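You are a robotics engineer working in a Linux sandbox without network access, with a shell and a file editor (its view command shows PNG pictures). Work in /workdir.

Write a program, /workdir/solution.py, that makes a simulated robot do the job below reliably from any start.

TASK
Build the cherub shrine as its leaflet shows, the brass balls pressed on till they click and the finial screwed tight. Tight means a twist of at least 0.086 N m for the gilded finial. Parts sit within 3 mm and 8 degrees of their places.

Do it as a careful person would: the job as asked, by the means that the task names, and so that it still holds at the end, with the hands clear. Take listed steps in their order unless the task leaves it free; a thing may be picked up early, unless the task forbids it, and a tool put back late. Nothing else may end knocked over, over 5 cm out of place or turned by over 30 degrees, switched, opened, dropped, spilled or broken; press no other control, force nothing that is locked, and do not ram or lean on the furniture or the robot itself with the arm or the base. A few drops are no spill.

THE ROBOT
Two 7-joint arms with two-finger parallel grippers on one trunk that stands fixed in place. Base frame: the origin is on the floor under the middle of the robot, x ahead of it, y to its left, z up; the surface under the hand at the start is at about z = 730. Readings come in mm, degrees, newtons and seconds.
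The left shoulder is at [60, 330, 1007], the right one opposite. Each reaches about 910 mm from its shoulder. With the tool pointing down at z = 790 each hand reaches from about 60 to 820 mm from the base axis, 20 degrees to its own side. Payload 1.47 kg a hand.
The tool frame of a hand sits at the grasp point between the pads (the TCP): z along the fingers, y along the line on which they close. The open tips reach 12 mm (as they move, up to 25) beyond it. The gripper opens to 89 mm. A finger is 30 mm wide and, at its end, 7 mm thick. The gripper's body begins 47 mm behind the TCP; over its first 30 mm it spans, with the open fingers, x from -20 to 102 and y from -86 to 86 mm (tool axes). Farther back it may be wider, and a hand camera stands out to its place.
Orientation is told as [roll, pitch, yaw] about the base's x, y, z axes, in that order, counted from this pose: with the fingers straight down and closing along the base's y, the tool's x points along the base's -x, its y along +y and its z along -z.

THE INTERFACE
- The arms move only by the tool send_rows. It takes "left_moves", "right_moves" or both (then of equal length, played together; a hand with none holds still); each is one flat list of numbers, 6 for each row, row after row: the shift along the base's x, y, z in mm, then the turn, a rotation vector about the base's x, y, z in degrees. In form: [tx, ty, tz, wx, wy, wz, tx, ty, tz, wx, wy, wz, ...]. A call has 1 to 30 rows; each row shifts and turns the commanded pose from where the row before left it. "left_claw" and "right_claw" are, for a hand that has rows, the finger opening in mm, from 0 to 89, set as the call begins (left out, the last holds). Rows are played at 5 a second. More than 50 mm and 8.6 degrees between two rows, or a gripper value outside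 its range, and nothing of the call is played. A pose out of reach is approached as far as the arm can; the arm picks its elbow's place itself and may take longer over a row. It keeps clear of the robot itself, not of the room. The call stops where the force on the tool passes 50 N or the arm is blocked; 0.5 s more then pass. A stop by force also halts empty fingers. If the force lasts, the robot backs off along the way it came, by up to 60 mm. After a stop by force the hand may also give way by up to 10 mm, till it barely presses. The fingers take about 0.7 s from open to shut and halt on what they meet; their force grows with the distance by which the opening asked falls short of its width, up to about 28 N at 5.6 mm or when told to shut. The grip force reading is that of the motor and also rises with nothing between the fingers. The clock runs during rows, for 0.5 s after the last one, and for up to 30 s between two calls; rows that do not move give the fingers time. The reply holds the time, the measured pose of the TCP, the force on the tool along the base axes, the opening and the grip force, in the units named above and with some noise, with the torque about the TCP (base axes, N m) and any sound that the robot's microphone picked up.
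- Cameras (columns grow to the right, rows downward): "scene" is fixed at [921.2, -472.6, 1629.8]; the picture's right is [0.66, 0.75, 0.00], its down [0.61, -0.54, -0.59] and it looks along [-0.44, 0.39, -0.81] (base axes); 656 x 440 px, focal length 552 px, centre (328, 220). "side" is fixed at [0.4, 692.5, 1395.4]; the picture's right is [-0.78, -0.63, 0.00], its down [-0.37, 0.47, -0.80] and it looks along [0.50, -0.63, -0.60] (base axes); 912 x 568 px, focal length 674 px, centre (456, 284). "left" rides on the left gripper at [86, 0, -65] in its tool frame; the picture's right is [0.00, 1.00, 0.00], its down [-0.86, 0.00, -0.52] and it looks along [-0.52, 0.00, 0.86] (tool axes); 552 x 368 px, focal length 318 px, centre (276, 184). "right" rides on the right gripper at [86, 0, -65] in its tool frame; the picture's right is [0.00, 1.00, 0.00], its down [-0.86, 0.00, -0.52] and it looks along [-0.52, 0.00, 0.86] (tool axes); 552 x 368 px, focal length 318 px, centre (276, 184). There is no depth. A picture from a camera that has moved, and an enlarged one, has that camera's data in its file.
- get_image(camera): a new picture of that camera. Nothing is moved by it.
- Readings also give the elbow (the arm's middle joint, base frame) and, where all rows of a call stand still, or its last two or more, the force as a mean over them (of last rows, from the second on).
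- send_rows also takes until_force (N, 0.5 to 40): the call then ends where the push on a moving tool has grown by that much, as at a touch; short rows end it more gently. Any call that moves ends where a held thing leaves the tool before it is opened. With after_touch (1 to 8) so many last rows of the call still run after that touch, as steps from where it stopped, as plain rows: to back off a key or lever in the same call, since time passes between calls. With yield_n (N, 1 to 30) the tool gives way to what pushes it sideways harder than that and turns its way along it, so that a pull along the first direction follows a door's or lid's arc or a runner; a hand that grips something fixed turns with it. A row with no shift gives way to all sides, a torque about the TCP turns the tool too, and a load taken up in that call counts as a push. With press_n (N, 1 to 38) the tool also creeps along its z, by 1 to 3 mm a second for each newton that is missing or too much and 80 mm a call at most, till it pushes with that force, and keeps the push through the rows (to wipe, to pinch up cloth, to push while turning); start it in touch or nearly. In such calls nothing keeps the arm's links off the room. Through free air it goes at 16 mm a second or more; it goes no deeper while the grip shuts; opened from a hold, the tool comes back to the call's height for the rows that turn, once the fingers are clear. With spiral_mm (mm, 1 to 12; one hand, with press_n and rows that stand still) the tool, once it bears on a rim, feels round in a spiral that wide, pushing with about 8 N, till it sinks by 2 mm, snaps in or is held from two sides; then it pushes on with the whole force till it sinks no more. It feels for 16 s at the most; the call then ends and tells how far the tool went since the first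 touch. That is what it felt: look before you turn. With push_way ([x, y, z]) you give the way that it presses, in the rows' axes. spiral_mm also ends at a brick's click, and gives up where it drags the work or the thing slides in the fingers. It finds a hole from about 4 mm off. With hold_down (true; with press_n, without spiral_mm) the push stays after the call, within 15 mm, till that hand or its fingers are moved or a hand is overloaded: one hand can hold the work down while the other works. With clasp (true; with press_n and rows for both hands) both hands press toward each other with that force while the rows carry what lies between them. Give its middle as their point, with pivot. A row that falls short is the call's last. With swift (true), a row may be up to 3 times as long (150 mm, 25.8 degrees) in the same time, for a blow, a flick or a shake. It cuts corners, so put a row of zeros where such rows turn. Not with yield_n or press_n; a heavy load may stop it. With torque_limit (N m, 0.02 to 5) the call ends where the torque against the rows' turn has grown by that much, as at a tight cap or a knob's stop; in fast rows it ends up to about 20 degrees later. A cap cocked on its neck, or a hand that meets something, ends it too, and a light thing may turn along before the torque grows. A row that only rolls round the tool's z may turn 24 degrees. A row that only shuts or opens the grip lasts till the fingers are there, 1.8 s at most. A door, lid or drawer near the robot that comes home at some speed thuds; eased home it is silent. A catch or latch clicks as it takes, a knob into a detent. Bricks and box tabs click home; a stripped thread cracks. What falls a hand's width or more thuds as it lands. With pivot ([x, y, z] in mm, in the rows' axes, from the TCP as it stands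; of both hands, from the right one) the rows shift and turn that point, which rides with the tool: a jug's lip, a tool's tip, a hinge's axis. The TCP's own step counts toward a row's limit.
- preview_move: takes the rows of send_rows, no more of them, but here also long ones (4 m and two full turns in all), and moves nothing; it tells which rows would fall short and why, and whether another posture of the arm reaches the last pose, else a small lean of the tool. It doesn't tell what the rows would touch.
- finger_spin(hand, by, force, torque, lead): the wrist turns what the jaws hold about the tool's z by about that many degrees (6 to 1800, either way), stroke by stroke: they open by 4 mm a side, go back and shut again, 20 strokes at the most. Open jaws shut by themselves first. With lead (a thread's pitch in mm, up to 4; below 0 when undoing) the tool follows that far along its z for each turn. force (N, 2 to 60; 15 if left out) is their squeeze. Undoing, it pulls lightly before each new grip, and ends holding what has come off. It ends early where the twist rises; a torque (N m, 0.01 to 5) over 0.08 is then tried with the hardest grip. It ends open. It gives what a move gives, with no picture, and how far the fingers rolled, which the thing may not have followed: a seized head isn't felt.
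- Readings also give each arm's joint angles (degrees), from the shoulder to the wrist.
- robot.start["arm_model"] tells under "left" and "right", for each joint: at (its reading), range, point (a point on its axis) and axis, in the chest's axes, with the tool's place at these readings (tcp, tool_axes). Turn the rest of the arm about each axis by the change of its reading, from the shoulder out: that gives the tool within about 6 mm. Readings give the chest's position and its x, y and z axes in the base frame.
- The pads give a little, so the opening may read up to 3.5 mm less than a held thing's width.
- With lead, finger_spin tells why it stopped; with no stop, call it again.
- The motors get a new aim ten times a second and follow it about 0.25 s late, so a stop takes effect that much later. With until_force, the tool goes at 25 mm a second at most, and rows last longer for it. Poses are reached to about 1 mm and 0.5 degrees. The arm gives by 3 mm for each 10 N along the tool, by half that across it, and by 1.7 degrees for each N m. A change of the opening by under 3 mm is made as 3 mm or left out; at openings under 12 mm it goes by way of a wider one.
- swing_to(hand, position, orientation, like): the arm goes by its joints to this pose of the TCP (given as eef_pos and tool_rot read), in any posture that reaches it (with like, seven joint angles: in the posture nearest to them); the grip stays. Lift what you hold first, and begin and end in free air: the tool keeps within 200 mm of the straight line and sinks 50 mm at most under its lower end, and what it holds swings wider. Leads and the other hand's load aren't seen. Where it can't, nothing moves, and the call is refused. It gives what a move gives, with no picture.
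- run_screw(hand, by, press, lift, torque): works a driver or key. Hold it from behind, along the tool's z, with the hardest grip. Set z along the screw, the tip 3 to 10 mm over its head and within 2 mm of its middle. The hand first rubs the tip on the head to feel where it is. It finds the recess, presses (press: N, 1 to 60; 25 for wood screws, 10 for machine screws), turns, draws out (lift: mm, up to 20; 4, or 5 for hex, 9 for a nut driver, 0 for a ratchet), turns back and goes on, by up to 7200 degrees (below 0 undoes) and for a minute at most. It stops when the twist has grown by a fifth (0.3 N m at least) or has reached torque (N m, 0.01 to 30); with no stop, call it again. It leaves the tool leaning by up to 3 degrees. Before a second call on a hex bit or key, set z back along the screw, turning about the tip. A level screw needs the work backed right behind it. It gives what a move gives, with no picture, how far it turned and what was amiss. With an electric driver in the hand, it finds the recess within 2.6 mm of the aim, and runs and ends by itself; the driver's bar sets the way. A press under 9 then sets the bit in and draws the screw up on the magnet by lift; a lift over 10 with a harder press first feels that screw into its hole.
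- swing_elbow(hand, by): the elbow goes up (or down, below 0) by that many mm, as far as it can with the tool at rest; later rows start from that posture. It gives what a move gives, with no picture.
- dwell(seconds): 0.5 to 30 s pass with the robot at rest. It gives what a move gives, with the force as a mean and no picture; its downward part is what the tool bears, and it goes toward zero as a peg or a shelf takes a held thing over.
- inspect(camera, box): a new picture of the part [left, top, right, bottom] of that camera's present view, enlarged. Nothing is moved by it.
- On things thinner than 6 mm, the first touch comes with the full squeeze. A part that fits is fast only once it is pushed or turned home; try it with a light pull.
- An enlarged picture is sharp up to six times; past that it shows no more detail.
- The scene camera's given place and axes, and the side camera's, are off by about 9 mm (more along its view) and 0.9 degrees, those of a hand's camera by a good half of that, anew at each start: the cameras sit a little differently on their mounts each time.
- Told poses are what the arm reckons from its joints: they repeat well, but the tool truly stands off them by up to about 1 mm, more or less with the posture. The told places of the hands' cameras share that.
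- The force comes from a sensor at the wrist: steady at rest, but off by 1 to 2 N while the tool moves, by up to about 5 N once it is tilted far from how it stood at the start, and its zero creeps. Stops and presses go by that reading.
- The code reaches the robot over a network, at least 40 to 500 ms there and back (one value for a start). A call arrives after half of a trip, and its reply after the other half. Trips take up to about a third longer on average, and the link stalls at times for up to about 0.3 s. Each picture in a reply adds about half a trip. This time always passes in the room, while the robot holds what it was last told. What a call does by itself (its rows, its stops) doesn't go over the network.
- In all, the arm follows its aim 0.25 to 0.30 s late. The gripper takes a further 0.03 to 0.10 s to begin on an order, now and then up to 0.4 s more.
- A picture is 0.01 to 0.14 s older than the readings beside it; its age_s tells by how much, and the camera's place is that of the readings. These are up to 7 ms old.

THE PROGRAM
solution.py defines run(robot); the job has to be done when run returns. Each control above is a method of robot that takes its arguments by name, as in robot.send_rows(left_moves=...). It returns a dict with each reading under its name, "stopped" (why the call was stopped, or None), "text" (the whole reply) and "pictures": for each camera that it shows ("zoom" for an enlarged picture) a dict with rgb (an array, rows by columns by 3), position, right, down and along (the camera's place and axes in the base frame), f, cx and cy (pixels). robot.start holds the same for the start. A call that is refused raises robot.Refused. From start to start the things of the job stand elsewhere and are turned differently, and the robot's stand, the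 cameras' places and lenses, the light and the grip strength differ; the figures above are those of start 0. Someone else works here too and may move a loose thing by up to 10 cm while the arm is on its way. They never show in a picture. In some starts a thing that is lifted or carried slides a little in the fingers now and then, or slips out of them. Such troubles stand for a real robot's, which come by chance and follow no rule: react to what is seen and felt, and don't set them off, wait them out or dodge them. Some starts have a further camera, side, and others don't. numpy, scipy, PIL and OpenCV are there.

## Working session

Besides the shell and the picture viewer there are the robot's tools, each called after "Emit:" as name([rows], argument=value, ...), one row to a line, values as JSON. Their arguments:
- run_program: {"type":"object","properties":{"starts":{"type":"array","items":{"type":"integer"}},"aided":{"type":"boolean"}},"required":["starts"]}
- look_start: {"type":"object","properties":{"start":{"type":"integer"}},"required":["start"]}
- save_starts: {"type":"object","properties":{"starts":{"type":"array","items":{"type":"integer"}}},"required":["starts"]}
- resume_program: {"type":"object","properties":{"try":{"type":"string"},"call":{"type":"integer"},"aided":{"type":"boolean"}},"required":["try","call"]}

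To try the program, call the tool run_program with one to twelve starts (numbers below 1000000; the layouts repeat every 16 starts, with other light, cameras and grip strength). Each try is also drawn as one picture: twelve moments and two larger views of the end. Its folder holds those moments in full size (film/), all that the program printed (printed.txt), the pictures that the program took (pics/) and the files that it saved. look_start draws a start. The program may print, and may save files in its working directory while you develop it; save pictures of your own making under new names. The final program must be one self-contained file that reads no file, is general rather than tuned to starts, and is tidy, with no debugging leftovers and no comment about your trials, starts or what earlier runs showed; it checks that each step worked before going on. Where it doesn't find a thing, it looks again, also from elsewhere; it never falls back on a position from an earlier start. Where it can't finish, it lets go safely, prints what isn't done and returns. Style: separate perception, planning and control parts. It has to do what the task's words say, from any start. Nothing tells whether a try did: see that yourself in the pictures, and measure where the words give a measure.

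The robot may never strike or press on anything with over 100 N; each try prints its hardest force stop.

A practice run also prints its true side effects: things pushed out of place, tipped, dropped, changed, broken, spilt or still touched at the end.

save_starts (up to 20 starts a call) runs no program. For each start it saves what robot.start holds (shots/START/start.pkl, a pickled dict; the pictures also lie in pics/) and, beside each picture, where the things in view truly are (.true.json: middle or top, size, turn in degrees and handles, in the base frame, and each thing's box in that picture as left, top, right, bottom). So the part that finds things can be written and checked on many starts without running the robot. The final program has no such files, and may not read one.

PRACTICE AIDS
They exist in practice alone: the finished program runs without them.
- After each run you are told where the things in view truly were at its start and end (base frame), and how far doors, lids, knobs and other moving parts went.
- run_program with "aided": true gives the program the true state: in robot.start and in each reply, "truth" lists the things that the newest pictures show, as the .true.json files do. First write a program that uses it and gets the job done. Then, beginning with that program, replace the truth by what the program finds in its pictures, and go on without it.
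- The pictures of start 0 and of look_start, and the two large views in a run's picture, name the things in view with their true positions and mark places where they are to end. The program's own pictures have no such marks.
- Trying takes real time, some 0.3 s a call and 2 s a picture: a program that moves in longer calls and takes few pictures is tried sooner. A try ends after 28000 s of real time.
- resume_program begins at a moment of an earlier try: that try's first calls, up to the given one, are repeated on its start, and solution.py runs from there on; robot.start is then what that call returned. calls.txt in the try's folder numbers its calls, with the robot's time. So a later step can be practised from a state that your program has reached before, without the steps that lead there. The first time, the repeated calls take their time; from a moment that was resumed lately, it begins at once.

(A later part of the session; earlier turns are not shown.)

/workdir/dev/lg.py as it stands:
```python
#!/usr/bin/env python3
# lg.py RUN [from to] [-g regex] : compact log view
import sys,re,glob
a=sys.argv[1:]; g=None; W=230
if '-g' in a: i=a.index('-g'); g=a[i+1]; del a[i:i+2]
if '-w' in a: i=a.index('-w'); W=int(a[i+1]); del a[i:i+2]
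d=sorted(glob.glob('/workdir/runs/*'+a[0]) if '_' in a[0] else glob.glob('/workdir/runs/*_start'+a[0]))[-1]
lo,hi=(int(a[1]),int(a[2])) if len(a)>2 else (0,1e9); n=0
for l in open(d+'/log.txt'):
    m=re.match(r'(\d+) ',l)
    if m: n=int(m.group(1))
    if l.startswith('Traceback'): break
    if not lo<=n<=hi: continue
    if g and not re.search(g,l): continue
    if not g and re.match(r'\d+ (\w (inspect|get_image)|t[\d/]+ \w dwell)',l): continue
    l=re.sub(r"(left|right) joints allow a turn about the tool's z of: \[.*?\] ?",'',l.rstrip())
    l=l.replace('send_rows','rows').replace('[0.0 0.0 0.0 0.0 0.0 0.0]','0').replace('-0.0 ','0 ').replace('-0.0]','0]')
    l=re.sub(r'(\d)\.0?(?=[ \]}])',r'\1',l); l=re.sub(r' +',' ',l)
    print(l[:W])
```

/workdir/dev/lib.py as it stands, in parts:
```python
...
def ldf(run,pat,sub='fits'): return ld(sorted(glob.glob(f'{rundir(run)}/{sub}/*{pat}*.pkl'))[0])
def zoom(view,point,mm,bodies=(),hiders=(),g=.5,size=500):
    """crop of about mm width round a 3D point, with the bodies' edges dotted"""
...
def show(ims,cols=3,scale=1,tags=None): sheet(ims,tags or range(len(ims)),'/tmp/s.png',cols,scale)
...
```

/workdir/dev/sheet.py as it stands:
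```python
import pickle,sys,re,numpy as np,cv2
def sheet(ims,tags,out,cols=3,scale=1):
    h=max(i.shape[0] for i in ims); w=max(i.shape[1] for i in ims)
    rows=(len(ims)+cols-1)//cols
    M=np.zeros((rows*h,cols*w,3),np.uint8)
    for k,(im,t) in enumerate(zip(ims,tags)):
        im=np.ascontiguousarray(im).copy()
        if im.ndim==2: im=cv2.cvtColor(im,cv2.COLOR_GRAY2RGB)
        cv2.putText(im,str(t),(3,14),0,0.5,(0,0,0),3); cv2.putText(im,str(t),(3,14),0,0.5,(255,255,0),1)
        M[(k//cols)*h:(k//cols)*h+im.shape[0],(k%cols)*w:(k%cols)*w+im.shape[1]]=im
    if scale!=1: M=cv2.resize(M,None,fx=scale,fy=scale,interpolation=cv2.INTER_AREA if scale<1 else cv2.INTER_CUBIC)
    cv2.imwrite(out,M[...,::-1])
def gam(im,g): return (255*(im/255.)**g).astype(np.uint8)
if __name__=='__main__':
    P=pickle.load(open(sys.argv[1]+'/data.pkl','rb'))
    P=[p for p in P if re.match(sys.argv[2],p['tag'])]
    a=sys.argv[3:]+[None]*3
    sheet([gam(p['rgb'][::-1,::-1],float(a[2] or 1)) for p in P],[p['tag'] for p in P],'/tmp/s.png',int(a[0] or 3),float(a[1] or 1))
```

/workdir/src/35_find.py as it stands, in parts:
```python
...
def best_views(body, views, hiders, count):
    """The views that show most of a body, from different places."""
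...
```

Emit:
run_program(starts=[32,33,36,37,40,41,42,43,44,45,46,47])

```text
start 32: the program did not end by itself; ended at 84 s after 71 calls; force stops 0; side effects: none; picture: runs/027_start32/film.png
truly, at the start (base frame, mm): black plinth middle [530.0, -47.0, 777.0], turned -27.0 degrees; turned leg middle [350.0, -2.0, 757.0], turned -106.0 degrees; turned leg middle [401.0, 125.0, 757.0], turned 95.0 degrees; turned leg middle [485.0, 314.0, 757.0], turned 76.0 degrees; turned leg middle [287.0, 326.0, 740.0], turned 84.0 degrees; black deck middle [458.0, 214.0, 757.0], turned 164.0 degrees; gilded timer case middle [636.0, 277.0, 816.0], turned -100.0 degrees; cherub panel middle [608.0, -349.0, 807.0], turned -91.0 degrees; resin wing middle [602.0, -221.0, 775.0], turned -91.0 degrees; candle cup middle [565.0, -245.0, 753.0], turned 52.0 degrees; little candle middle [345.0, -230.0, 766.0], turned 93.0 degrees; resin wing middle [533.0, -220.0, 775.0], turned -91.0 degrees; candle cup middle [378.0, -85.0, 753.0], turned -155.0 degrees; little candle middle [519.0, -403.0, 766.0], turned 27.0 degrees; halo cog middle [618.0, 161.0, 748.0], turned 108.0 degrees; oval medallion middle [531.0, -338.0, 764.0], turned -91.0 degrees
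truly, at the end (base frame, mm): black plinth middle [530.0, -47.0, 777.0], turned -27.0 degrees; turned leg middle [350.0, -2.0, 757.0], turned -106.0 degrees; turned leg middle [401.0, 125.0, 757.0], turned 95.0 degrees; turned leg middle [485.0, 314.0, 757.0], turned 76.0 degrees; turned leg middle [287.0, 326.0, 740.0], turned 84.0 degrees; black deck middle [458.0, 214.0, 757.0], turned 164.0 degrees; gilded timer case middle [636.0, 277.0, 816.0], turned -100.0 degrees; cherub panel middle [608.0, -349.0, 807.0], turned -91.0 degrees; resin wing middle [602.0, -221.0, 775.0], turned -91.0 degrees; candle cup middle [565.0, -245.0, 753.0], turned 52.0 degrees; little candle middle [345.0, -230.0, 766.0], turned 93.0 degrees; resin wing middle [533.0, -220.0, 775.0], turned -91.0 degrees; candle cup middle [378.0, -85.0, 753.0], turned -155.0 degrees; little candle middle [519.0, -403.0, 766.0], turned 27.0 degrees; halo cog middle [618.0, 161.0, 748.0], turned 108.0 degrees; oval medallion middle [531.0, -338.0, 764.0], turned -91.0 degrees

start 33: the program ran to its end; ended at 1078 s after 630 calls; force stops 0; side effects: none; picture: runs/027_start33/film.png
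truly, at the start (base frame, mm): black plinth middle [525.0, 50.0, 777.0], turned -90.0 degrees; turned leg middle [539.0, 387.0, 757.0], turned -4.0 degrees; turned leg middle [440.0, 404.0, 757.0], turned -154.0 degrees; turned leg middle [372.0, 104.0, 757.0], turned -66.0 degrees; turned leg middle [573.0, 212.0, 757.0], turned -30.0 degrees; black deck middle [446.0, 289.0, 757.0], turned 10.0 degrees; gilded timer case middle [634.0, 394.0, 816.0], turned 62.0 degrees; cherub panel middle [617.0, -250.0, 807.0], turned -90.0 degrees; resin wing middle [610.0, -122.0, 775.0], turned -90.0 degrees; candle cup middle [611.0, -346.0, 742.0], turned 98.0 degrees; little candle middle [346.0, -170.0, 766.0], turned -177.0 degrees; resin wing middle [540.0, -122.0, 775.0], turned -90.0 degrees; candle cup middle [391.0, -1.0, 753.0], turned 172.0 degrees; little candle middle [466.0, -137.0, 766.0], turned 149.0 degrees; halo cog middle [632.0, 161.0, 748.0], turned 159.0 degrees; oval medallion middle [540.0, -240.0, 764.0], turned -90.0 degrees
truly, at the end (base frame, mm): black plinth middle [525.0, 50.0, 777.0], turned -90.0 degrees; turned leg middle [515.0, -20.0, 777.0], turned 117.0 degrees; turned leg middle [576.0, -20.0, 777.0], turned 116.0 degrees; turned leg middle [515.0, 119.0, 777.0], turned -171.0 degrees; turned leg middle [575.0, 120.0, 777.0], turned -164.0 degrees; black deck middle [545.0, 49.0, 807.0], turned -89.0 degrees; gilded timer case middle [553.0, 50.0, 870.0], turned -89.0 degrees; cherub panel middle [516.0, 49.0, 861.0], turned -89.0 degrees; resin wing middle [555.0, 137.0, 913.0], turned 91.0 degrees; candle cup middle [477.0, 116.0, 773.0], turned 7.0 degrees; little candle middle [477.0, -17.0, 797.0], turned -177.0 degrees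; resin wing middle [560.0, -36.0, 913.0], turned -89.0 degrees; candle cup middle [477.0, -16.0, 773.0], turned 80.0 degrees; little candle middle [476.0, 116.0, 797.0], turned 59.0 degrees; halo cog middle [554.0, 50.0, 927.0], turned 24.0 degrees; oval medallion middle [473.0, 50.0, 775.0], turned -90.0 degrees
630 The shrine is built.
calls 630 robot s 1078.0 real 1864 cpu 61

start 36: the program ran to its end; ended at 1200 s after 704 calls; force stops 0; side effects: none; picture: runs/027_start36/film.png
truly, at the start (base frame, mm): black plinth middle [620.0, -19.0, 777.0], turned -169.0 degrees; turned leg middle [656.0, 394.0, 741.0], turned 3.0 degrees; turned leg middle [443.0, 237.0, 740.0], turned 90.0 degrees; turned leg middle [601.0, 159.0, 757.0], turned -171.0 degrees; turned leg middle [477.0, 282.0, 757.0], turned 1.0 degrees; black deck middle [591.0, 299.0, 757.0], turned -8.0 degrees; gilded timer case middle [738.0, 199.0, 816.0], turned -1.0 degrees; cherub panel middle [767.0, -300.0, 807.0], turned -90.0 degrees; resin wing middle [760.0, -172.0, 775.0], turned -90.0 degrees; candle cup middle [798.0, -175.0, 753.0], turned -127.0 degrees; little candle middle [630.0, -206.0, 766.0], turned -23.0 degrees; resin wing middle [690.0, -172.0, 775.0], turned -90.0 degrees; candle cup middle [549.0, -411.0, 742.0], turned 100.0 degrees; little candle middle [510.0, -195.0, 766.0], turned 80.0 degrees; halo cog middle [790.0, 90.0, 748.0], turned 83.0 degrees; oval medallion middle [690.0, -290.0, 764.0], turned -90.0 degrees
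truly, at the end (base frame, mm): black plinth middle [620.0, -19.0, 777.0], turned -168.0 degrees; turned leg middle [687.0, 5.0, 777.0], turned -153.0 degrees; turned leg middle [550.0, -24.0, 777.0], turned -86.0 degrees; turned leg middle [699.0, -54.0, 777.0], turned 160.0 degrees; turned leg middle [562.0, -82.0, 777.0], turned -164.0 degrees; black deck middle [625.0, -39.0, 807.0], turned -168.0 degrees; gilded timer case middle [627.0, -47.0, 870.0], turned -167.0 degrees; cherub panel middle [619.0, -10.0, 861.0], turned -168.0 degrees; resin wing middle [543.0, -70.0, 913.0], turned -167.0 degrees; candle cup middle [546.0, 15.0, 773.0], turned -171.0 degrees; little candle middle [546.0, 15.0, 797.0], turned 96.0 degrees; resin wing middle [711.0, -31.0, 913.0], turned 13.0 degrees; candle cup middle [675.0, 41.0, 773.0], turned -5.0 degrees; little candle middle [676.0, 41.0, 797.0], turned -159.0 degrees; halo cog middle [626.0, -47.0, 927.0], turned 114.0 degrees; oval medallion middle [610.0, 32.0, 775.0], turned -168.0 degrees
686 Step 20: the medallion doesn't go into its seat.
704 The shrine is built.
calls 704 robot s 1199.7 real 2095 cpu 70

start 37: the program ran to its end; ended at 1223 s after 632 calls; force stops 0; side effects: none; picture: runs/027_start37/film.png
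truly, at the start (base frame, mm): black plinth middle [606.0, 28.0, 777.0], turned -10.0 degrees; turned leg middle [703.0, 243.0, 757.0], turned -168.0 degrees; turned leg middle [696.0, 197.0, 757.0], turned -44.0 degrees; turned leg middle [450.0, 99.0, 757.0], turned 73.0 degrees; turned leg middle [397.0, 408.0, 757.0], turned 29.0 degrees; black deck middle [513.0, 308.0, 757.0], turned -15.0 degrees; gilded timer case middle [591.0, 540.0, 755.0], turned -174.0 degrees; cherub panel middle [667.0, -250.0, 807.0], turned -90.0 degrees; resin wing middle [660.0, -122.0, 775.0], turned -90.0 degrees; candle cup middle [418.0, -37.0, 753.0], turned 135.0 degrees; little candle middle [558.0, -82.0, 766.0], turned 56.0 degrees; resin wing middle [590.0, -122.0, 775.0], turned -90.0 degrees; candle cup middle [426.0, 35.0, 753.0], turned -63.0 degrees; little candle middle [602.0, -293.0, 766.0], turned 7.0 degrees; halo cog middle [377.0, 177.0, 748.0], turned 85.0 degrees; oval medallion middle [590.0, -240.0, 764.0], turned -90.0 degrees
truly, at the end (base frame, mm): black plinth middle [606.0, 27.0, 777.0], turned -10.0 degrees; turned leg middle [683.0, 64.0, 777.0], turned 133.0 degrees; turned leg middle [545.0, 88.0, 777.0], turned -178.0 degrees; turned leg middle [535.0, 29.0, 777.0], turned 43.0 degrees; turned leg middle [673.0, 5.0, 777.0], turned 46.0 degrees; black deck middle [609.0, 47.0, 807.0], turned -10.0 degrees; gilded timer case middle [611.0, 54.0, 870.0], turned -9.0 degrees; cherub panel middle [604.0, 18.0, 861.0], turned -10.0 degrees; resin wing middle [527.0, 73.0, 913.0], turned 171.0 degrees; candle cup middle [532.0, -8.0, 773.0], turned -59.0 degrees; little candle middle [533.0, -9.0, 797.0], turned -49.0 degrees; resin wing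 middle [697.0, 45.0, 913.0], turned -9.0 degrees; candle cup middle [662.0, -32.0, 773.0], turned 42.0 degrees; little candle middle [663.0, -32.0, 797.0], turned -7.0 degrees; halo cog middle [611.0, 55.0, 927.0], turned -33.0 degrees; oval medallion middle [596.0, -24.0, 775.0], turned -10.0 degrees
632 The shrine is built.
calls 632 robot s 1223.2 real 1974 cpu 63

start 40: the program ran to its end; ended at 1315 s after 710 calls; force stops 0; side effects: none; picture: runs/027_start40/film.png
truly, at the start (base frame, mm): black plinth middle [472.0, 100.0, 777.0], turned -89.0 degrees; turned leg middle [313.0, 464.0, 757.0], turned 88.0 degrees; turned leg middle [368.0, 147.0, 757.0], turned -175.0 degrees; turned leg middle [274.0, 177.0, 757.0], turned 131.0 degrees; turned leg middle [281.0, 108.0, 757.0], turned 108.0 degrees; black deck middle [424.0, 324.0, 757.0], turned -89.0 degrees; gilded timer case middle [556.0, 434.0, 816.0], turned 31.0 degrees; cherub panel middle [567.0, -199.0, 807.0], turned -89.0 degrees; resin wing middle [559.0, -71.0, 775.0], turned -89.0 degrees; candle cup middle [337.0, -301.0, 741.0], turned 178.0 degrees; little candle middle [302.0, -35.0, 766.0], turned 171.0 degrees; resin wing middle [489.0, -72.0, 775.0], turned -89.0 degrees; candle cup middle [357.0, -92.0, 753.0], turned -6.0 degrees; little candle middle [334.0, -198.0, 766.0], turned 20.0 degrees; halo cog middle [508.0, 236.0, 748.0], turned -166.0 degrees; oval medallion middle [490.0, -190.0, 764.0], turned -89.0 degrees
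truly, at the end (base frame, mm): black plinth middle [471.0, 100.0, 777.0], turned -89.0 degrees; turned leg middle [460.0, 170.0, 777.0], turned -174.0 degrees; turned leg middle [520.0, 171.0, 777.0], turned -4.0 degrees; turned leg middle [523.0, 31.0, 777.0], turned 79.0 degrees; black deck middle [491.0, 100.0, 807.0], turned -88.0 degrees; gilded timer case middle [499.0, 100.0, 870.0], turned -88.0 degrees; cherub panel middle [462.0, 99.0, 861.0], turned -88.0 degrees; resin wing middle [499.0, 187.0, 913.0], turned 92.0 degrees; candle cup middle [424.0, 33.0, 773.0], turned -153.0 degrees; little candle middle [421.0, 165.0, 797.0], turned 66.0 degrees; resin wing middle [507.0, 14.0, 913.0], turned -88.0 degrees; candle cup middle [421.0, 165.0, 773.0], turned 84.0 degrees; little candle middle [424.0, 32.0, 797.0], turned 125.0 degrees; halo cog middle [499.0, 100.0, 927.0], turned -14.0 degrees; oval medallion middle [419.0, 99.0, 775.0], turned -88.0 degrees; brass ball middle [459.0, 170.0, 815.0], turned -17.0 degrees
117 Step 3: the fingers missed the leg.
361 Step 10: the timer case doesn't go into its seat.
597 Step 17: swing_to was refused: it found no way there; nothing moved.
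710 The shrine is built.
calls 710 robot s 1314.5 real 2182 cpu 78

start 41: the program ran to its end; ended at 753 s after 447 calls; force stops 0; side effects: none; picture: runs/027_start41/film.png
truly, at the start (base frame, mm): black plinth middle [475.0, 100.0, 777.0], turned -90.0 degrees; turned leg middle [287.0, 330.0, 757.0], turned 112.0 degrees; turned leg middle [588.0, 251.0, 757.0], turned 100.0 degrees; turned leg middle [374.0, 138.0, 757.0], turned 167.0 degrees; turned leg middle [303.0, 282.0, 757.0], turned -13.0 degrees; black deck middle [430.0, 325.0, 757.0], turned -90.0 degrees; gilded timer case middle [592.0, 445.0, 816.0], turned 135.0 degrees; cherub panel middle [567.0, -200.0, 807.0], turned -90.0 degrees; resin wing middle [560.0, -72.0, 775.0], turned -90.0 degrees; candle cup middle [302.0, -75.0, 753.0], turned -76.0 degrees; little candle middle [586.0, -27.0, 766.0], turned -40.0 degrees; resin wing middle [490.0, -72.0, 775.0], turned -90.0 degrees; candle cup middle [331.0, -208.0, 753.0], turned -112.0 degrees; little candle middle [540.0, -291.0, 754.0], turned 121.0 degrees; halo cog middle [532.0, 322.0, 748.0], turned 119.0 degrees; oval medallion middle [490.0, -190.0, 764.0], turned -90.0 degrees
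truly, at the end (base frame, mm): black plinth middle [473.0, 100.0, 777.0], turned -90.0 degrees; turned leg middle [463.0, 31.0, 777.0], turned 121.0 degrees; turned leg middle [523.0, 31.0, 777.0], turned -62.0 degrees; turned leg middle [462.0, 171.0, 777.0], turned -163.0 degrees; turned leg middle [523.0, 171.0, 777.0], turned 2.0 degrees; black deck middle [493.0, 100.0, 807.0], turned -90.0 degrees; gilded timer case middle [592.0, 445.0, 816.0], turned 135.0 degrees; cherub panel middle [567.0, -200.0, 807.0], turned -90.0 degrees; resin wing middle [560.0, -72.0, 775.0], turned -90.0 degrees; candle cup middle [302.0, -75.0, 753.0], turned -76.0 degrees; little candle middle [586.0, -27.0, 766.0], turned -40.0 degrees; resin wing middle [490.0, -72.0, 775.0], turned -90.0 degrees; candle cup middle [331.0, -208.0, 753.0], turned -112.0 degrees; little candle middle [540.0, -291.0, 754.0], turned 121.0 degrees; halo cog middle [532.0, 322.0, 748.0], turned 119.0 degrees; oval medallion middle [490.0, -190.0, 764.0], turned -90.0 degrees
146 Step 4: the leg slipped out of the fingers.
175 Step 4: swing_to was refused: it found no way there; nothing moved.
177 Step 4: swing_to was refused: it found no way there; nothing moved.
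180 Step 4: swing_to was refused: it found no way there; nothing moved.
183 Step 4: swing_to was refused: it found no way there; nothing moved.
186 Step 4: swing_to was refused: it found no way there; nothing moved.
273 Step 6: the ball isn't where it was.
355 Step 9: there is no way to bring the ball to its seat.
364 Step 9: there is no way to bring the ball to its seat.
373 Step 9: there is no way to bring the ball to its seat.
382 Step 9: there is no way to bring the ball to its seat.
391 Step 9: there is no way to bring the ball to its seat.
400 Step 9: there is no way to bring the ball to its seat.
409 Step 9: there is no way to bring the ball to its seat.
418 Step 9: there is no way to bring the ball to its seat.
427 Step 9: there is no way to bring the ball to its seat.
436 Step 9: there is no way to bring the ball to its seat.
445 Step 9: there is no way to bring the ball to its seat.
447 Not done: seating the ball, seating the timer case, seating the cherub panel, seating the wing, seating the wing, seating the cog, seating the finial, seating the cup, seating the cup, seating the candle, seating the candle, seating the medallion.
calls 447 robot s 752.7 real 1116 cpu 144

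start 42: the program ran to its end; ended at 2031 s after 1455 calls; force stops 2, the hardest at 81 N; side effects: none; picture: runs/027_start42/film.png
truly, at the start (base frame, mm): black plinth middle [478.0, 3.0, 777.0], turned -89.0 degrees; turned leg middle [358.0, 223.0, 757.0], turned -79.0 degrees; turned leg middle [355.0, 51.0, 757.0], turned -64.0 degrees; turned leg middle [636.0, 138.0, 757.0], turned -80.0 degrees; turned leg middle [440.0, 342.0, 757.0], turned 12.0 degrees; black deck middle [480.0, 225.0, 757.0], turned -90.0 degrees; gilded timer case middle [579.0, 489.0, 755.0], turned 179.0 degrees; cherub panel middle [617.0, -300.0, 807.0], turned -90.0 degrees; resin wing middle [610.0, -172.0, 775.0], turned -90.0 degrees; candle cup middle [502.0, -172.0, 753.0], turned -95.0 degrees; little candle middle [378.0, -97.0, 766.0], turned -50.0 degrees; resin wing middle [540.0, -172.0, 775.0], turned -90.0 degrees; candle cup middle [644.0, -211.0, 753.0], turned 81.0 degrees; little candle middle [570.0, -290.0, 766.0], turned -105.0 degrees; halo cog middle [590.0, 160.0, 748.0], turned -90.0 degrees; oval medallion middle [540.0, -290.0, 764.0], turned -90.0 degrees
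truly, at the end (base frame, mm): black plinth middle [385.0, 12.0, 777.0], turned -101.0 degrees; turned leg middle [447.0, 72.0, 777.0], turned 134.0 degrees; turned leg middle [389.0, 83.0, 777.0], turned -91.0 degrees; turned leg middle [363.0, -55.0, 777.0], turned -2.0 degrees; turned leg middle [421.0, -66.0, 777.0], turned -84.0 degrees; black deck middle [404.0, 8.0, 807.0], turned -101.0 degrees; gilded timer case middle [542.0, 6.0, 767.0], turned 92.0 degrees; cherub panel middle [617.0, -300.0, 807.0], turned -90.0 degrees; resin wing middle [611.0, -172.0, 775.0], turned -90.0 degrees; candle cup middle [502.0, -172.0, 753.0], turned -95.0 degrees; little candle middle [343.0, -119.0, 749.0], turned -57.0 degrees; resin wing middle [538.0, -172.0, 775.0], turned -90.0 degrees; candle cup middle [644.0, -211.0, 753.0], turned 81.0 degrees; little candle middle [570.0, -290.0, 766.0], turned -105.0 degrees; halo cog middle [590.0, 160.0, 748.0], turned -90.0 degrees; oval medallion middle [540.0, -290.0, 764.0], turned -90.0 degrees
238 Step 8: the fingers missed the ball.
295 Step 9: the ball isn't where it was.
307 Step 9: the ball isn't where it was.
323 Step 9: the ball slipped out of the fingers.
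399 Step 10: the timer case slipped out of the fingers.
416 Step 10: the timer case slipped out of the fingers.
537 Step 10: the left arm fell short: None.
586 Step 10: the left arm fell short: stopped (left hand): the force on the tool passed its limit at 81 N (the readings are from after the stop); the commanded pose is now the measured one.
587 Step 10: the left arm fell short: stopped (left hand): the force on the tool passed its limit at 72 N (the readings are from after the stop); the commanded pose is now the measured one.
591 Step 10: the timer case isn't where it was.
707 Step 10: the timer case isn't where it was.
831 Step 10: the timer case isn't where it was.
1077 Step 10: the timer case isn't where it was.
1328 Step 10: the timer case isn't where it was.
1454 Step 10: the timer case isn't where it was.
1455 Not done: seating the timer case, seating the cherub panel, seating the wing, seating the wing, seating the cog, seating the finial, seating the cup, seating the cup, seating the candle, seating the candle, seating the medallion.
calls 1455 robot s 2031.3 real 2628 cpu 491

start 43: the program ran to its end; ended at 1063 s after 842 calls; force stops 0; side effects: none; picture: runs/027_start43/film.png
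truly, at the start (base frame, mm): black plinth middle [475.0, 100.0, 777.0], turned -90.0 degrees; turned leg middle [385.0, 435.0, 757.0], turned -176.0 degrees; turned leg middle [237.0, 340.0, 740.0], turned -90.0 degrees; turned leg middle [242.0, 248.0, 740.0], turned 88.0 degrees; turned leg middle [239.0, 389.0, 740.0], turned 91.0 degrees; black deck middle [430.0, 325.0, 757.0], turned -90.0 degrees; gilded timer case middle [598.0, 467.0, 816.0], turned 172.0 degrees; cherub panel middle [567.0, -200.0, 807.0], turned -90.0 degrees; resin wing middle [560.0, -72.0, 775.0], turned -90.0 degrees; candle cup middle [301.0, -103.0, 753.0], turned -31.0 degrees; little candle middle [582.0, 41.0, 766.0], turned -28.0 degrees; resin wing middle [490.0, -72.0, 775.0], turned -90.0 degrees; candle cup middle [307.0, -234.0, 753.0], turned -174.0 degrees; little candle middle [452.0, -293.0, 754.0], turned -83.0 degrees; halo cog middle [562.0, 260.0, 748.0], turned -94.0 degrees; oval medallion middle [490.0, -190.0, 764.0], turned -90.0 degrees
truly, at the end (base frame, mm): black plinth middle [475.0, 96.0, 777.0], turned -90.0 degrees; turned leg middle [525.0, 166.0, 777.0], turned -42.0 degrees; turned leg middle [465.0, 26.0, 777.0], turned 91.0 degrees; turned leg middle [525.0, 26.0, 777.0], turned -124.0 degrees; turned leg middle [465.0, 166.0, 777.0], turned 177.0 degrees; black deck middle [495.0, 95.0, 807.0], turned -90.0 degrees; gilded timer case middle [503.0, 96.0, 870.0], turned -90.0 degrees; cherub panel middle [355.0, 256.0, 807.0], turned 0.0 degrees; resin wing middle [560.0, -72.0, 775.0], turned -90.0 degrees; candle cup middle [301.0, -103.0, 753.0], turned -31.0 degrees; little candle middle [582.0, 41.0, 766.0], turned -28.0 degrees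; resin wing middle [490.0, -72.0, 775.0], turned -90.0 degrees; candle cup middle [307.0, -234.0, 753.0], turned -174.0 degrees; little candle middle [452.0, -293.0, 754.0], turned -83.0 degrees; halo cog middle [562.0, 260.0, 748.0], turned -94.0 degrees; oval medallion middle [490.0, -190.0, 764.0], turned -90.0 degrees
386 Step 11: the cherub panel doesn't go into its seat.
427 Step 11: the cherub panel doesn't go into its seat.
473 Step 11: the cherub panel doesn't go into its seat.
504 Step 11: the cherub panel doesn't go into its seat.
558 Step 11: the cherub panel doesn't go into its seat.
603 Step 11: the cherub panel doesn't go into its seat.
642 Step 11: the cherub panel doesn't go into its seat.
676 Step 11: the cherub panel doesn't go into its seat.
726 Step 11: the cherub panel doesn't go into its seat.
770 Step 11: the cherub panel doesn't go into its seat.
816 Step 11: the cherub panel doesn't go into its seat.
822 While finishing: the right hand was held up.
827 While finishing: the right hand was held up.
832 While finishing: the right hand was held up.
842 Not done: seating the cherub panel, seating the wing, seating the wing, seating the cog, seating the finial, seating the cup, seating the cup, seating the candle, seating the candle, seating the medallion.
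calls 842 robot s 1062.5 real 2453 cpu 76

start 44: the program ran to its end; ended at 1309 s after 682 calls; force stops 0; side effects: none; picture: runs/027_start44/film.png
truly, at the start (base frame, mm): black plinth middle [448.0, 87.0, 777.0], turned -5.0 degrees; turned leg middle [349.0, 365.0, 757.0], turned -173.0 degrees; turned leg middle [327.0, 278.0, 757.0], turned 174.0 degrees; turned leg middle [288.0, 210.0, 740.0], turned -86.0 degrees; turned leg middle [409.0, 303.0, 757.0], turned -117.0 degrees; black deck middle [480.0, 325.0, 757.0], turned -90.0 degrees; gilded timer case middle [657.0, 385.0, 816.0], turned 145.0 degrees; cherub panel middle [617.0, -200.0, 807.0], turned -90.0 degrees; resin wing middle [610.0, -72.0, 775.0], turned -90.0 degrees; candle cup middle [377.0, -168.0, 753.0], turned -142.0 degrees; little candle middle [606.0, -300.0, 737.0], turned 180.0 degrees; resin wing middle [540.0, -72.0, 775.0], turned -90.0 degrees; candle cup middle [551.0, -313.0, 742.0], turned -176.0 degrees; little candle middle [607.0, -9.0, 766.0], turned -117.0 degrees; halo cog middle [603.0, 265.0, 748.0], turned -78.0 degrees; oval medallion middle [540.0, -190.0, 764.0], turned -90.0 degrees
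truly, at the end (base frame, mm): black plinth middle [448.0, 87.0, 777.0], turned -5.0 degrees; turned leg middle [378.0, 83.0, 777.0], turned 127.0 degrees; turned leg middle [382.0, 143.0, 777.0], turned -123.0 degrees; turned leg middle [517.0, 72.0, 777.0], turned -26.0 degrees; turned leg middle [522.0, 131.0, 777.0], turned -177.0 degrees; black deck middle [450.0, 108.0, 807.0], turned -5.0 degrees; gilded timer case middle [450.0, 116.0, 870.0], turned -4.0 degrees; cherub panel middle [448.0, 78.0, 861.0], turned -5.0 degrees; resin wing middle [364.0, 125.0, 913.0], turned 176.0 degrees; candle cup middle [510.0, 34.0, 773.0], turned 38.0 degrees; little candle middle [510.0, 33.0, 797.0], turned 150.0 degrees; resin wing middle [536.0, 114.0, 913.0], turned -4.0 degrees; candle cup middle [378.0, 45.0, 773.0], turned 170.0 degrees; little candle middle [378.0, 44.0, 797.0], turned 168.0 degrees; halo cog middle [450.0, 116.0, 927.0], turned -153.0 degrees; oval medallion middle [444.0, 35.0, 775.0], turned -5.0 degrees
76 Step 1: the fingers missed the leg.
682 The shrine is built.
calls 682 robot s 1308.9 real 2112 cpu 77

start 45: the program ran to its end; ended at 1009 s after 670 calls; force stops 0; side effects: none; picture: runs/027_start45/film.png
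truly, at the start (base frame, mm): black plinth middle [537.0, 29.0, 777.0], turned 2.0 degrees; turned leg middle [578.0, 132.0, 757.0], turned -45.0 degrees; turned leg middle [393.0, 157.0, 757.0], turned -33.0 degrees; turned leg middle [501.0, 404.0, 757.0], turned 73.0 degrees; turned leg middle [299.0, 237.0, 741.0], turned -85.0 degrees; black deck middle [480.0, 275.0, 757.0], turned -90.0 degrees; gilded timer case middle [615.0, 384.0, 816.0], turned 11.0 degrees; cherub panel middle [617.0, -250.0, 807.0], turned -90.0 degrees; resin wing middle [610.0, -122.0, 775.0], turned -90.0 degrees; candle cup middle [350.0, -353.0, 742.0], turned 1.0 degrees; little candle middle [369.0, 23.0, 766.0], turned -167.0 degrees; resin wing middle [540.0, -122.0, 775.0], turned -90.0 degrees; candle cup middle [628.0, -348.0, 741.0], turned 0.0 degrees; little candle middle [506.0, -312.0, 766.0], turned 64.0 degrees; halo cog middle [634.0, 167.0, 748.0], turned 44.0 degrees; oval medallion middle [540.0, -240.0, 764.0], turned -90.0 degrees
truly, at the end (base frame, mm): black plinth middle [536.0, 29.0, 777.0], turned 2.0 degrees; turned leg middle [604.0, 82.0, 777.0], turned -45.0 degrees; turned leg middle [464.0, 76.0, 777.0], turned -2.0 degrees; turned leg middle [466.0, 16.0, 777.0], turned 57.0 degrees; turned leg middle [606.0, 21.0, 777.0], turned 149.0 degrees; black deck middle [535.0, 48.0, 807.0], turned 2.0 degrees; gilded timer case middle [526.0, 178.0, 767.0], turned 1.0 degrees; cherub panel middle [536.0, 19.0, 861.0], turned 2.0 degrees; resin wing middle [670.0, 70.0, 770.0], turned -179.0 degrees; candle cup middle [350.0, -353.0, 742.0], turned 1.0 degrees; little candle middle [369.0, 23.0, 766.0], turned -167.0 degrees; resin wing middle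 [669.0, 130.0, 739.0], turned -126.0 degrees; candle cup middle [628.0, -348.0, 741.0], turned 0.0 degrees; little candle middle [506.0, -312.0, 766.0], turned 64.0 degrees; halo cog middle [634.0, 167.0, 748.0], turned 44.0 degrees; oval medallion middle [540.0, -240.0, 764.0], turned -90.0 degrees
422 Step 12: the wing doesn't go into its seat.
512 Step 12: the wing doesn't go into its seat.
542 Step 12: the wing isn't in its seat.
586 Step 12: the wing isn't in its seat.
605 Step 12: there is no way to bring the wing to its seat.
614 Step 12: there is no way to bring the wing to its seat.
623 Step 12: there is no way to bring the wing to its seat.
632 Step 12: there is no way to bring the wing to its seat.
650 Step 12: there is no way to bring the wing to its seat.
659 Step 12: there is no way to bring the wing to its seat.
668 Step 12: there is no way to bring the wing to its seat.
670 Not done: seating the wing, seating the wing, seating the cog, seating the finial, seating the cup, seating the cup, seating the candle, seating the candle, seating the medallion.
calls 670 robot s 1009.3 real 1823 cpu 80

start 46: the program ran to its end; ended at 1207 s after 698 calls; force stops 0; side effects: none; picture: runs/027_start46/film.png
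truly, at the start (base frame, mm): black plinth middle [396.0, 18.0, 777.0], turned 13.0 degrees; turned leg middle [564.0, 194.0, 757.0], turned -23.0 degrees; turned leg middle [355.0, 306.0, 757.0], turned -47.0 degrees; turned leg middle [339.0, 156.0, 757.0], turned -133.0 degrees; turned leg middle [427.0, 145.0, 757.0], turned -96.0 degrees; black deck middle [514.0, 337.0, 757.0], turned 93.0 degrees; gilded timer case middle [602.0, 335.0, 816.0], turned -90.0 degrees; cherub panel middle [617.0, -250.0, 807.0], turned -90.0 degrees; resin wing middle [610.0, -122.0, 775.0], turned -90.0 degrees; candle cup middle [421.0, -338.0, 742.0], turned -45.0 degrees; little candle middle [478.0, -360.0, 754.0], turned 18.0 degrees; resin wing middle [540.0, -122.0, 775.0], turned -90.0 degrees; candle cup middle [642.0, -34.0, 753.0], turned 92.0 degrees; little candle middle [532.0, -179.0, 766.0], turned 89.0 degrees; halo cog middle [612.0, 145.0, 748.0], turned 159.0 degrees; oval medallion middle [540.0, -240.0, 764.0], turned -90.0 degrees
truly, at the end (base frame, mm): black plinth middle [395.0, 18.0, 777.0], turned 13.0 degrees; turned leg middle [453.0, 82.0, 777.0], turned -23.0 degrees; turned leg middle [466.0, 23.0, 777.0], turned 163.0 degrees; turned leg middle [316.0, 51.0, 777.0], turned -87.0 degrees; turned leg middle [329.0, -8.0, 777.0], turned -51.0 degrees; black deck middle [391.0, 37.0, 807.0], turned 13.0 degrees; gilded timer case middle [389.0, 45.0, 870.0], turned 14.0 degrees; cherub panel middle [398.0, 9.0, 861.0], turned 13.0 degrees; resin wing middle [305.0, 28.0, 913.0], turned -166.0 degrees; candle cup middle [470.0, -15.0, 773.0], turned -45.0 degrees; little candle middle [342.0, -44.0, 797.0], turned 31.0 degrees; resin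 wing middle [472.0, 70.0, 913.0], turned 14.0 degrees; candle cup middle [342.0, -44.0, 773.0], turned -103.0 degrees; little candle middle [470.0, -15.0, 797.0], turned 59.0 degrees; halo cog middle [389.0, 45.0, 927.0], turned -6.0 degrees; oval medallion middle [406.0, -33.0, 775.0], turned 13.0 degrees
161 Step 5: the deck slipped out of the fingers.
342 Step 10: the timer case doesn't go into its seat.
562 Step 17: the cup lies the other way round.
698 The shrine is built.
calls 698 robot s 1207.0 real 2055 cpu 72

start 47: the program ran to its end; ended at 753 s after 738 calls; force stops 0; side effects: shrine finial on the floor; picture: runs/027_start47/film.png
truly, at the start (base frame, mm): black plinth middle [487.0, -61.0, 777.0], turned 180.0 degrees; turned leg middle [334.0, 126.0, 740.0], turned 90.0 degrees; turned leg middle [344.0, 76.0, 740.0], turned 88.0 degrees; turned leg middle [435.0, 236.0, 757.0], turned 141.0 degrees; turned leg middle [551.0, 363.0, 740.0], turned -2.0 degrees; black deck middle [530.0, 175.0, 757.0], turned -90.0 degrees; gilded timer case middle [684.0, 276.0, 816.0], turned -22.0 degrees; cherub panel middle [667.0, -350.0, 807.0], turned -90.0 degrees; resin wing middle [660.0, -222.0, 775.0], turned -90.0 degrees; candle cup middle [652.0, -435.0, 742.0], turned -84.0 degrees; little candle middle [507.0, -449.0, 737.0], turned 0.0 degrees; resin wing middle [590.0, -222.0, 775.0], turned -90.0 degrees; candle cup middle [405.0, -262.0, 753.0], turned 88.0 degrees; little candle middle [463.0, -380.0, 766.0], turned -149.0 degrees; halo cog middle [640.0, 110.0, 748.0], turned -90.0 degrees; oval medallion middle [590.0, -340.0, 764.0], turned -90.0 degrees
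truly, at the end (base frame, mm): black plinth middle [489.0, -61.0, 777.0], turned -180.0 degrees; turned leg middle [559.0, -51.0, 777.0], turned 48.0 degrees; turned leg middle [419.0, -111.0, 777.0], turned -26.0 degrees; turned leg middle [507.0, 156.0, 770.0], turned 98.0 degrees; turned leg middle [559.0, -110.0, 777.0], turned 109.0 degrees; black deck middle [530.0, 175.0, 757.0], turned -90.0 degrees; gilded timer case middle [684.0, 276.0, 816.0], turned -22.0 degrees; cherub panel middle [667.0, -350.0, 807.0], turned -90.0 degrees; resin wing middle [660.0, -222.0, 775.0], turned -90.0 degrees; candle cup middle [652.0, -435.0, 742.0], turned -84.0 degrees; little candle middle [507.0, -449.0, 737.0], turned 0.0 degrees; resin wing middle [590.0, -222.0, 775.0], turned -90.0 degrees; candle cup middle [405.0, -262.0, 753.0], turned 88.0 degrees; little candle middle [463.0, -380.0, 766.0], turned -149.0 degrees; halo cog middle [640.0, 110.0, 748.0], turned -90.0 degrees; oval medallion middle [590.0, -340.0, 764.0], turned -90.0 degrees
76 Step 1: the leg slipped out of the fingers.
375 Step 4: no leg is to be seen.
551 Step 4: no leg is to be seen.
737 Step 4: no leg is to be seen.
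738 Not done: seating the leg, seating the deck, seating the ball, seating the ball, seating the ball, seating the ball, seating the timer case, seating the cherub panel, seating the wing, seating the wing, seating the cog, seating the finial, seating the cup, seating the cup, seating the candle, seating the candle, seating the medallion.
calls 738 robot s 752.9 real 926 cpu 86
```

```bash
cd /workdir
tail -5 runs/027_start32/log.txt | cut -c1-250; cat runs/027_start32/printed.txt | tail; tail -3 runs/027_start32/calls.txt; free -m; dmesg 2>/dev/null | tail -5
```

```text
68 t81/173 l swing_to  -> [350.6 -0.7 842.5] [0.1 0.1 104.9] F[0.2 -0.5 -0.1] g14.8  
69 t82/175 l dwell  -> [350.8 -1.0 841.7] [0.1 0.1 104.9] F[0.1 -0.1 -0.4] g14.8  
70 t84/177 l send_rows {moves: 2x[0.0 0.0 0.0 0.0 0.0 0.0] claw: 32.0} -> [350.8 -1.0 841.7] [0.1 0.1 104.9] F[0.0 -0.2 -0.4] g32.0  
71 l inspect {'box': [193.6, 132.5, 352.5, 238.5]}
  FIT 0071_001_pick_leg sup 0.65 ext 195 moved [ 0.11 -0.96  0.   -0.   -0.    1.47]
69 82.2 s dwell
70 83.5 s send_rows
71 83.7 s inspect
               total        used        free      shared  buff/cache   available
Mem:            3984         429        2721          13        1088        3554
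Swap:              0           0           0
```

```bash
cd /workdir/dev; python3 lg.py 027_start41 266 275 -w 170; python3 lg.py 027_start41 355 447 -g STOCK -w 700 | grep -o "ball \[[^;]*" ; cat > /tmp/x.py <<'E'
from lib import *
g,V,h,r=ldf('027_start41','0273*pick')
ims=[zoom(V[0],g[0].middle,70,g,size=330)]
for n in ('0282','0364'):
    sc,V,c,r=ld(sorted(f for f in glob.glob('/workdir/runs/027_start41/ck/*stock*') if os.path.basename(f)>=n)[0])
    ims+=[zoom(v,g[0].middle,70,size=330) for v in V]
sc,V,c,r=ldf('027_start41','stock','ck')
ims+=[zoom(v,g[0].middle,70,size=330) for v in best_views(g[0],V,[],1)]
show(ims,4)
E
python3 - < /tmp/x.py
```

```text
266 t451/732 l rows {moves: 2x0 claw: 89} -> [494.2 81.1 811.2] [-0.5 -7.1 -90.6] F[-0.6 -0.2 0.2] g88.7
267 t453/733 l rows {moves: 6x[0.7 8.6 69.5 0 0 0]} -> [494.4 89.9 880] [-0.5 -7.1 -90.6] F[-0.6 -0.2 -0.3] g88.7
 FIT 0268_080_glance_at_deck sup 0.71 ext 860 moved [ 0.29 0.12 0 -0 -0 -0.14]
CK 268 do ball
MOVE left ball [530, -158, 751] up1 s0.78 -> [525 170 814] cost 0 w 19 lean 0 0.0
269 t456/736 l swing_to -> [481.5 5.4 872.4] [2.2 -3.4 -143.4] F[-0.5 0.2 -0.1] g88.7
270 t458/738 l swing_to -> [529.5 -157.8 838.1] [0 -0.3 165] F[-0.5 0.2 -0.2] g88.7
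272 t461/740 l rows {moves: 2x0 claw: 30} -> [529.6 -157.7 838.2] [0 -0.3 165.1] F[-0.4 0.1 -0.3] g29.9
 FIT 0273_081_pick_ball sup 0.00 ext 0 moved [0 0 0 0 0 0]
>> Step 6: the ball isn't where it was.
CK 273 recover
274 t463/742 l swing_to -> [489.6 -157.7 972.8] [0 31.3 -179.9] F[-0.7 0.3 -0.1] g29.9
ball [528, -158, 750] up-1 s0.55
ball [528, -158, 750] up-1 s0.55
ball [528, -157, 750] up-1 s0.53
ball [528, -158, 750] up-1 s0.55
ball [528, -158, 750] up-1 s0.55
ball [528, -158, 750] up-1 s0.55
ball [528, -158, 750] up-1 s0.53
ball [528, -158, 750] up-1 s0.54
ball [528, -158, 750] up-1 s0.53
ball [528, -158, 750] up-1 s0.54
```

View /tmp/s.png

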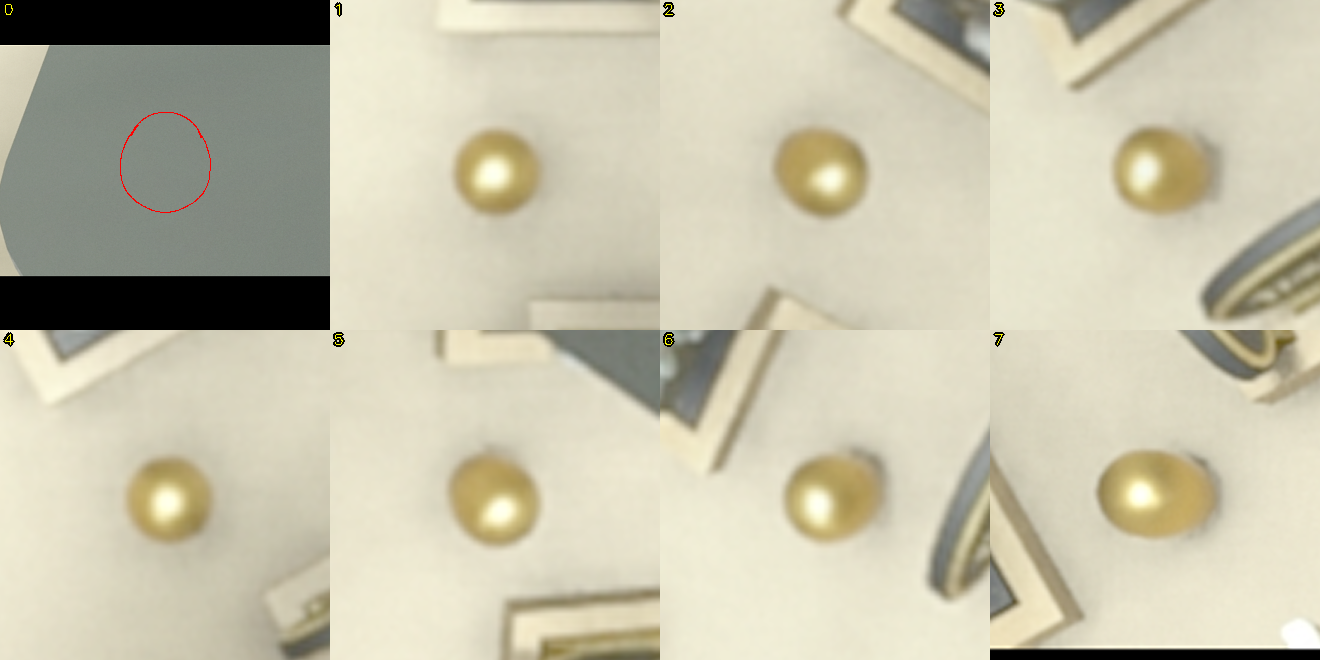

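```bash
cd /workdir/dev; sed -n 76,172p ../src/30_fit.py; grep -n "def hides" -A22 ../src/10_geometry.py
```

```text
    def search(self, pose, spread):
        """Finds the edges of the picture to both sides of each point."""
        view = self.view
        self.spread = max(spread, 0.9 * self.pixel)
        self.origins = transform(pose, self.points)
        ways = self.ways @ pose[:3, :3].T
        self.sides = unit(np.cross(ways, self.origins - view.eye))
        pixels = view.project(self.origins)
        along = unit(view.project(self.origins + ways) - pixels).astype(np.float32)[:, None, None]
        step = max(self.spread / 6, 0.7 * self.pixel)
        half = int(3 * self.spread / step) + 2
        offsets = np.arange(-half, half + 1) * step
        places = pixels[:, None] + (view.project(self.origins + self.sides) - pixels)[:, None] * offsets[:, None]
        blur = 1.0 if step < 1.6 * self.pixel else 2.5
        across, down, faint = (interpolate(image, places) for image in slopes_of(view, blur))
        crossing = length(across * along[..., 1] - down * along[..., 0])
        skew = length(across * along[..., 0] + down * along[..., 1])
        before, here, after = crossing[:, :-2], crossing[:, 1:-1], crossing[:, 2:]
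        peak = (here > before) & (here >= after)
        power = np.maximum(here ** 2 - 6 * skew[:, 1:-1] ** 2, 0) * peak
        self.quality = power / (here ** 2 + faint[:, 1:-1] ** 2)
        self.pull = self.quality * np.sqrt(np.minimum(here / faint[:, 1:-1], 9))
        self.offsets = offsets[1:-1] + peak * step * (after - before) / (4 * here - 2 * (before + after) + 1e-6)

    def _nearness(self, pose):
        gone = ((transform(pose, self.points) - self.origins) * self.sides).sum(1)
        gaps = self.offsets - gone[:, None]
        return gaps, np.exp(-0.5 * (gaps / self.spread) ** 2)

    def misses(self, pose):
        """For each point: the way to its likely edge, and the trust in that."""
        gaps, nearness = self._nearness(pose)
        weights = nearness * self.pull
        total = weights.sum(1)
        return (weights * gaps).sum(1) / (total + 1e-9), total / (total + 0.4)

    def support(self, pose):
        """For each point: how well the picture has an edge there, from 0 to 1."""
        return (self._nearness(pose)[1] * self.quality).max(1, initial=0)


@dataclass
class Fit:
    """A fitted pose, the share of its edges that the pictures bear out, and their length."""

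    pose: np.ndarray
    support: float
    extent: float

    @property
    def evidence(self):
        return (self.support - 0.35) * self.extent


def fit(body, views, slack, reach, hiders=(), pivot=None, count=300):
    """Moves a body till its edges lie on those in the views.

    `slack` is how far it is expected to be off: three shifts and three turns about its
    middle or a `pivot`. Edges are sought from about `reach` away.
    """
    frame = shift(*(body.middle if pivot is None else pivot))
    spreads = np.geomspace(max(reach, 0.3), 0.25, 2 + int(np.log2(max(reach, 0.3) / 0.25)))
    doubts = np.r_[slack, np.repeat([view.doubt for view in views], 3)]
    prior = 1 / np.maximum(doubts, 1e-4) ** 2
    state, pose, traces = np.zeros(len(prior)), body.pose, []
    for stage, spread in enumerate(spreads):
        if stage in (0, len(spreads) - 2):
            traces = [Trace(Body(body.shape, pose), view, hiders, count) for view in views]
        drifts = state[6:].reshape(-1, 3)
        for trace, drift in zip(traces, drifts):
            trace.search(shift(*drift) @ pose, spread)
        for _ in range(3):
            normal, pull = np.diag(prior), -prior * state
            for index, (trace, drift) in enumerate(zip(traces, drifts)):
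                misses, trust = trace.misses(shift(*drift) @ pose)
                levers = np.radians(np.cross(trace.origins - frame[:3, 3], trace.sides))
                rows = np.c_[trace.sides, levers, trace.sides]
                weighted = rows.T * trust / (2 * trace.spread ** 2)
                own = np.r_[:6, 6 + 3 * index:9 + 3 * index]
                normal[np.ix_(own, own)] += weighted @ rows
                pull[own] += weighted @ misses
            state += np.linalg.solve(normal, pull)
            pose = frame @ shift(*state[:3]) @ turn(*state[3:6]) @ inverse(frame) @ body.pose
    extent = sum(len(trace.points) * trace.spacing for trace in traces)
    borne = sum(trace.support(shift(*drift) @ pose).sum() * trace.spacing
                for trace, drift in zip(traces, state[6:].reshape(-1, 3)))
    return Fit(pose, borne / (extent + 2), extent)


def firmness(body, view, hiders, point):
    """How well a view fixes a standing body's place near a point: the length of edge for the worst direction."""
    trace = Trace(body, view, hiders, 200)
    points = transform(body.pose, trace.points)
    sides = unit(np.cross(trace.ways @ body.pose[:3, :3].T, points - view.eye))
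    rows = np.c_[sides[:, :2], np.cross(points - point, sides)[:, 2] / 30]
    return np.linalg.eigvalsh(rows.T @ rows)[0] * trace.spacing
224:    def hides(self, points, eye):
225-        """Which points this shape hides from an eye."""
226-        ways = unit(eye - points) + 1e-9
227-        spans = np.array([(self.low - points) / ways, (self.high - points) / ways])
228-        gone = np.maximum(spans.min(0).max(1), 0)
229-        limit = np.minimum(spans.max(0).min(1), length(eye - points))
230-        hidden = np.zeros(len(points), bool)
231-        live = np.flatnonzero(gone < limit)
232-        while len(live):
233-            room = self.distance(points[live] + ways[live] * gone[live, None])
234-            hidden[live] = room < 0
235-            gone[live] += room + np.minimum(0.5 + 0.2 * gone[live], 2.5)
236-            live = live[(room >= 0) & (gone[live] < limit[live])]
237-        return hidden
238-
239-
240-@dataclass(eq=False)
241-class Body:
242-    """A shape at a pose."""
243-
244-    shape: Shape
245-    pose: np.ndarray
246-
--
269:    def hides(self, points, eye):
270-        if not (length(np.cross(unit(points - eye), self.middle - eye)) < self.shape.radius).any():
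271-            return np.zeros(len(points), bool)
272-        into = inverse(self.pose)
273-        return self.shape.hides(transform(into, points), transform(into, eye))
274-
275-
276-def joined(bodies):
277-    """One shape made of several bodies."""
278-    solids = []
279-    for body in bodies:
280-        for solid in map(copy.copy, body.shape.solids):
281-            solid.pose = body.pose @ solid.pose
282-            solid.into = inverse(solid.pose)
283-            solids.append(solid)
284-    return Shape(*solids)
```

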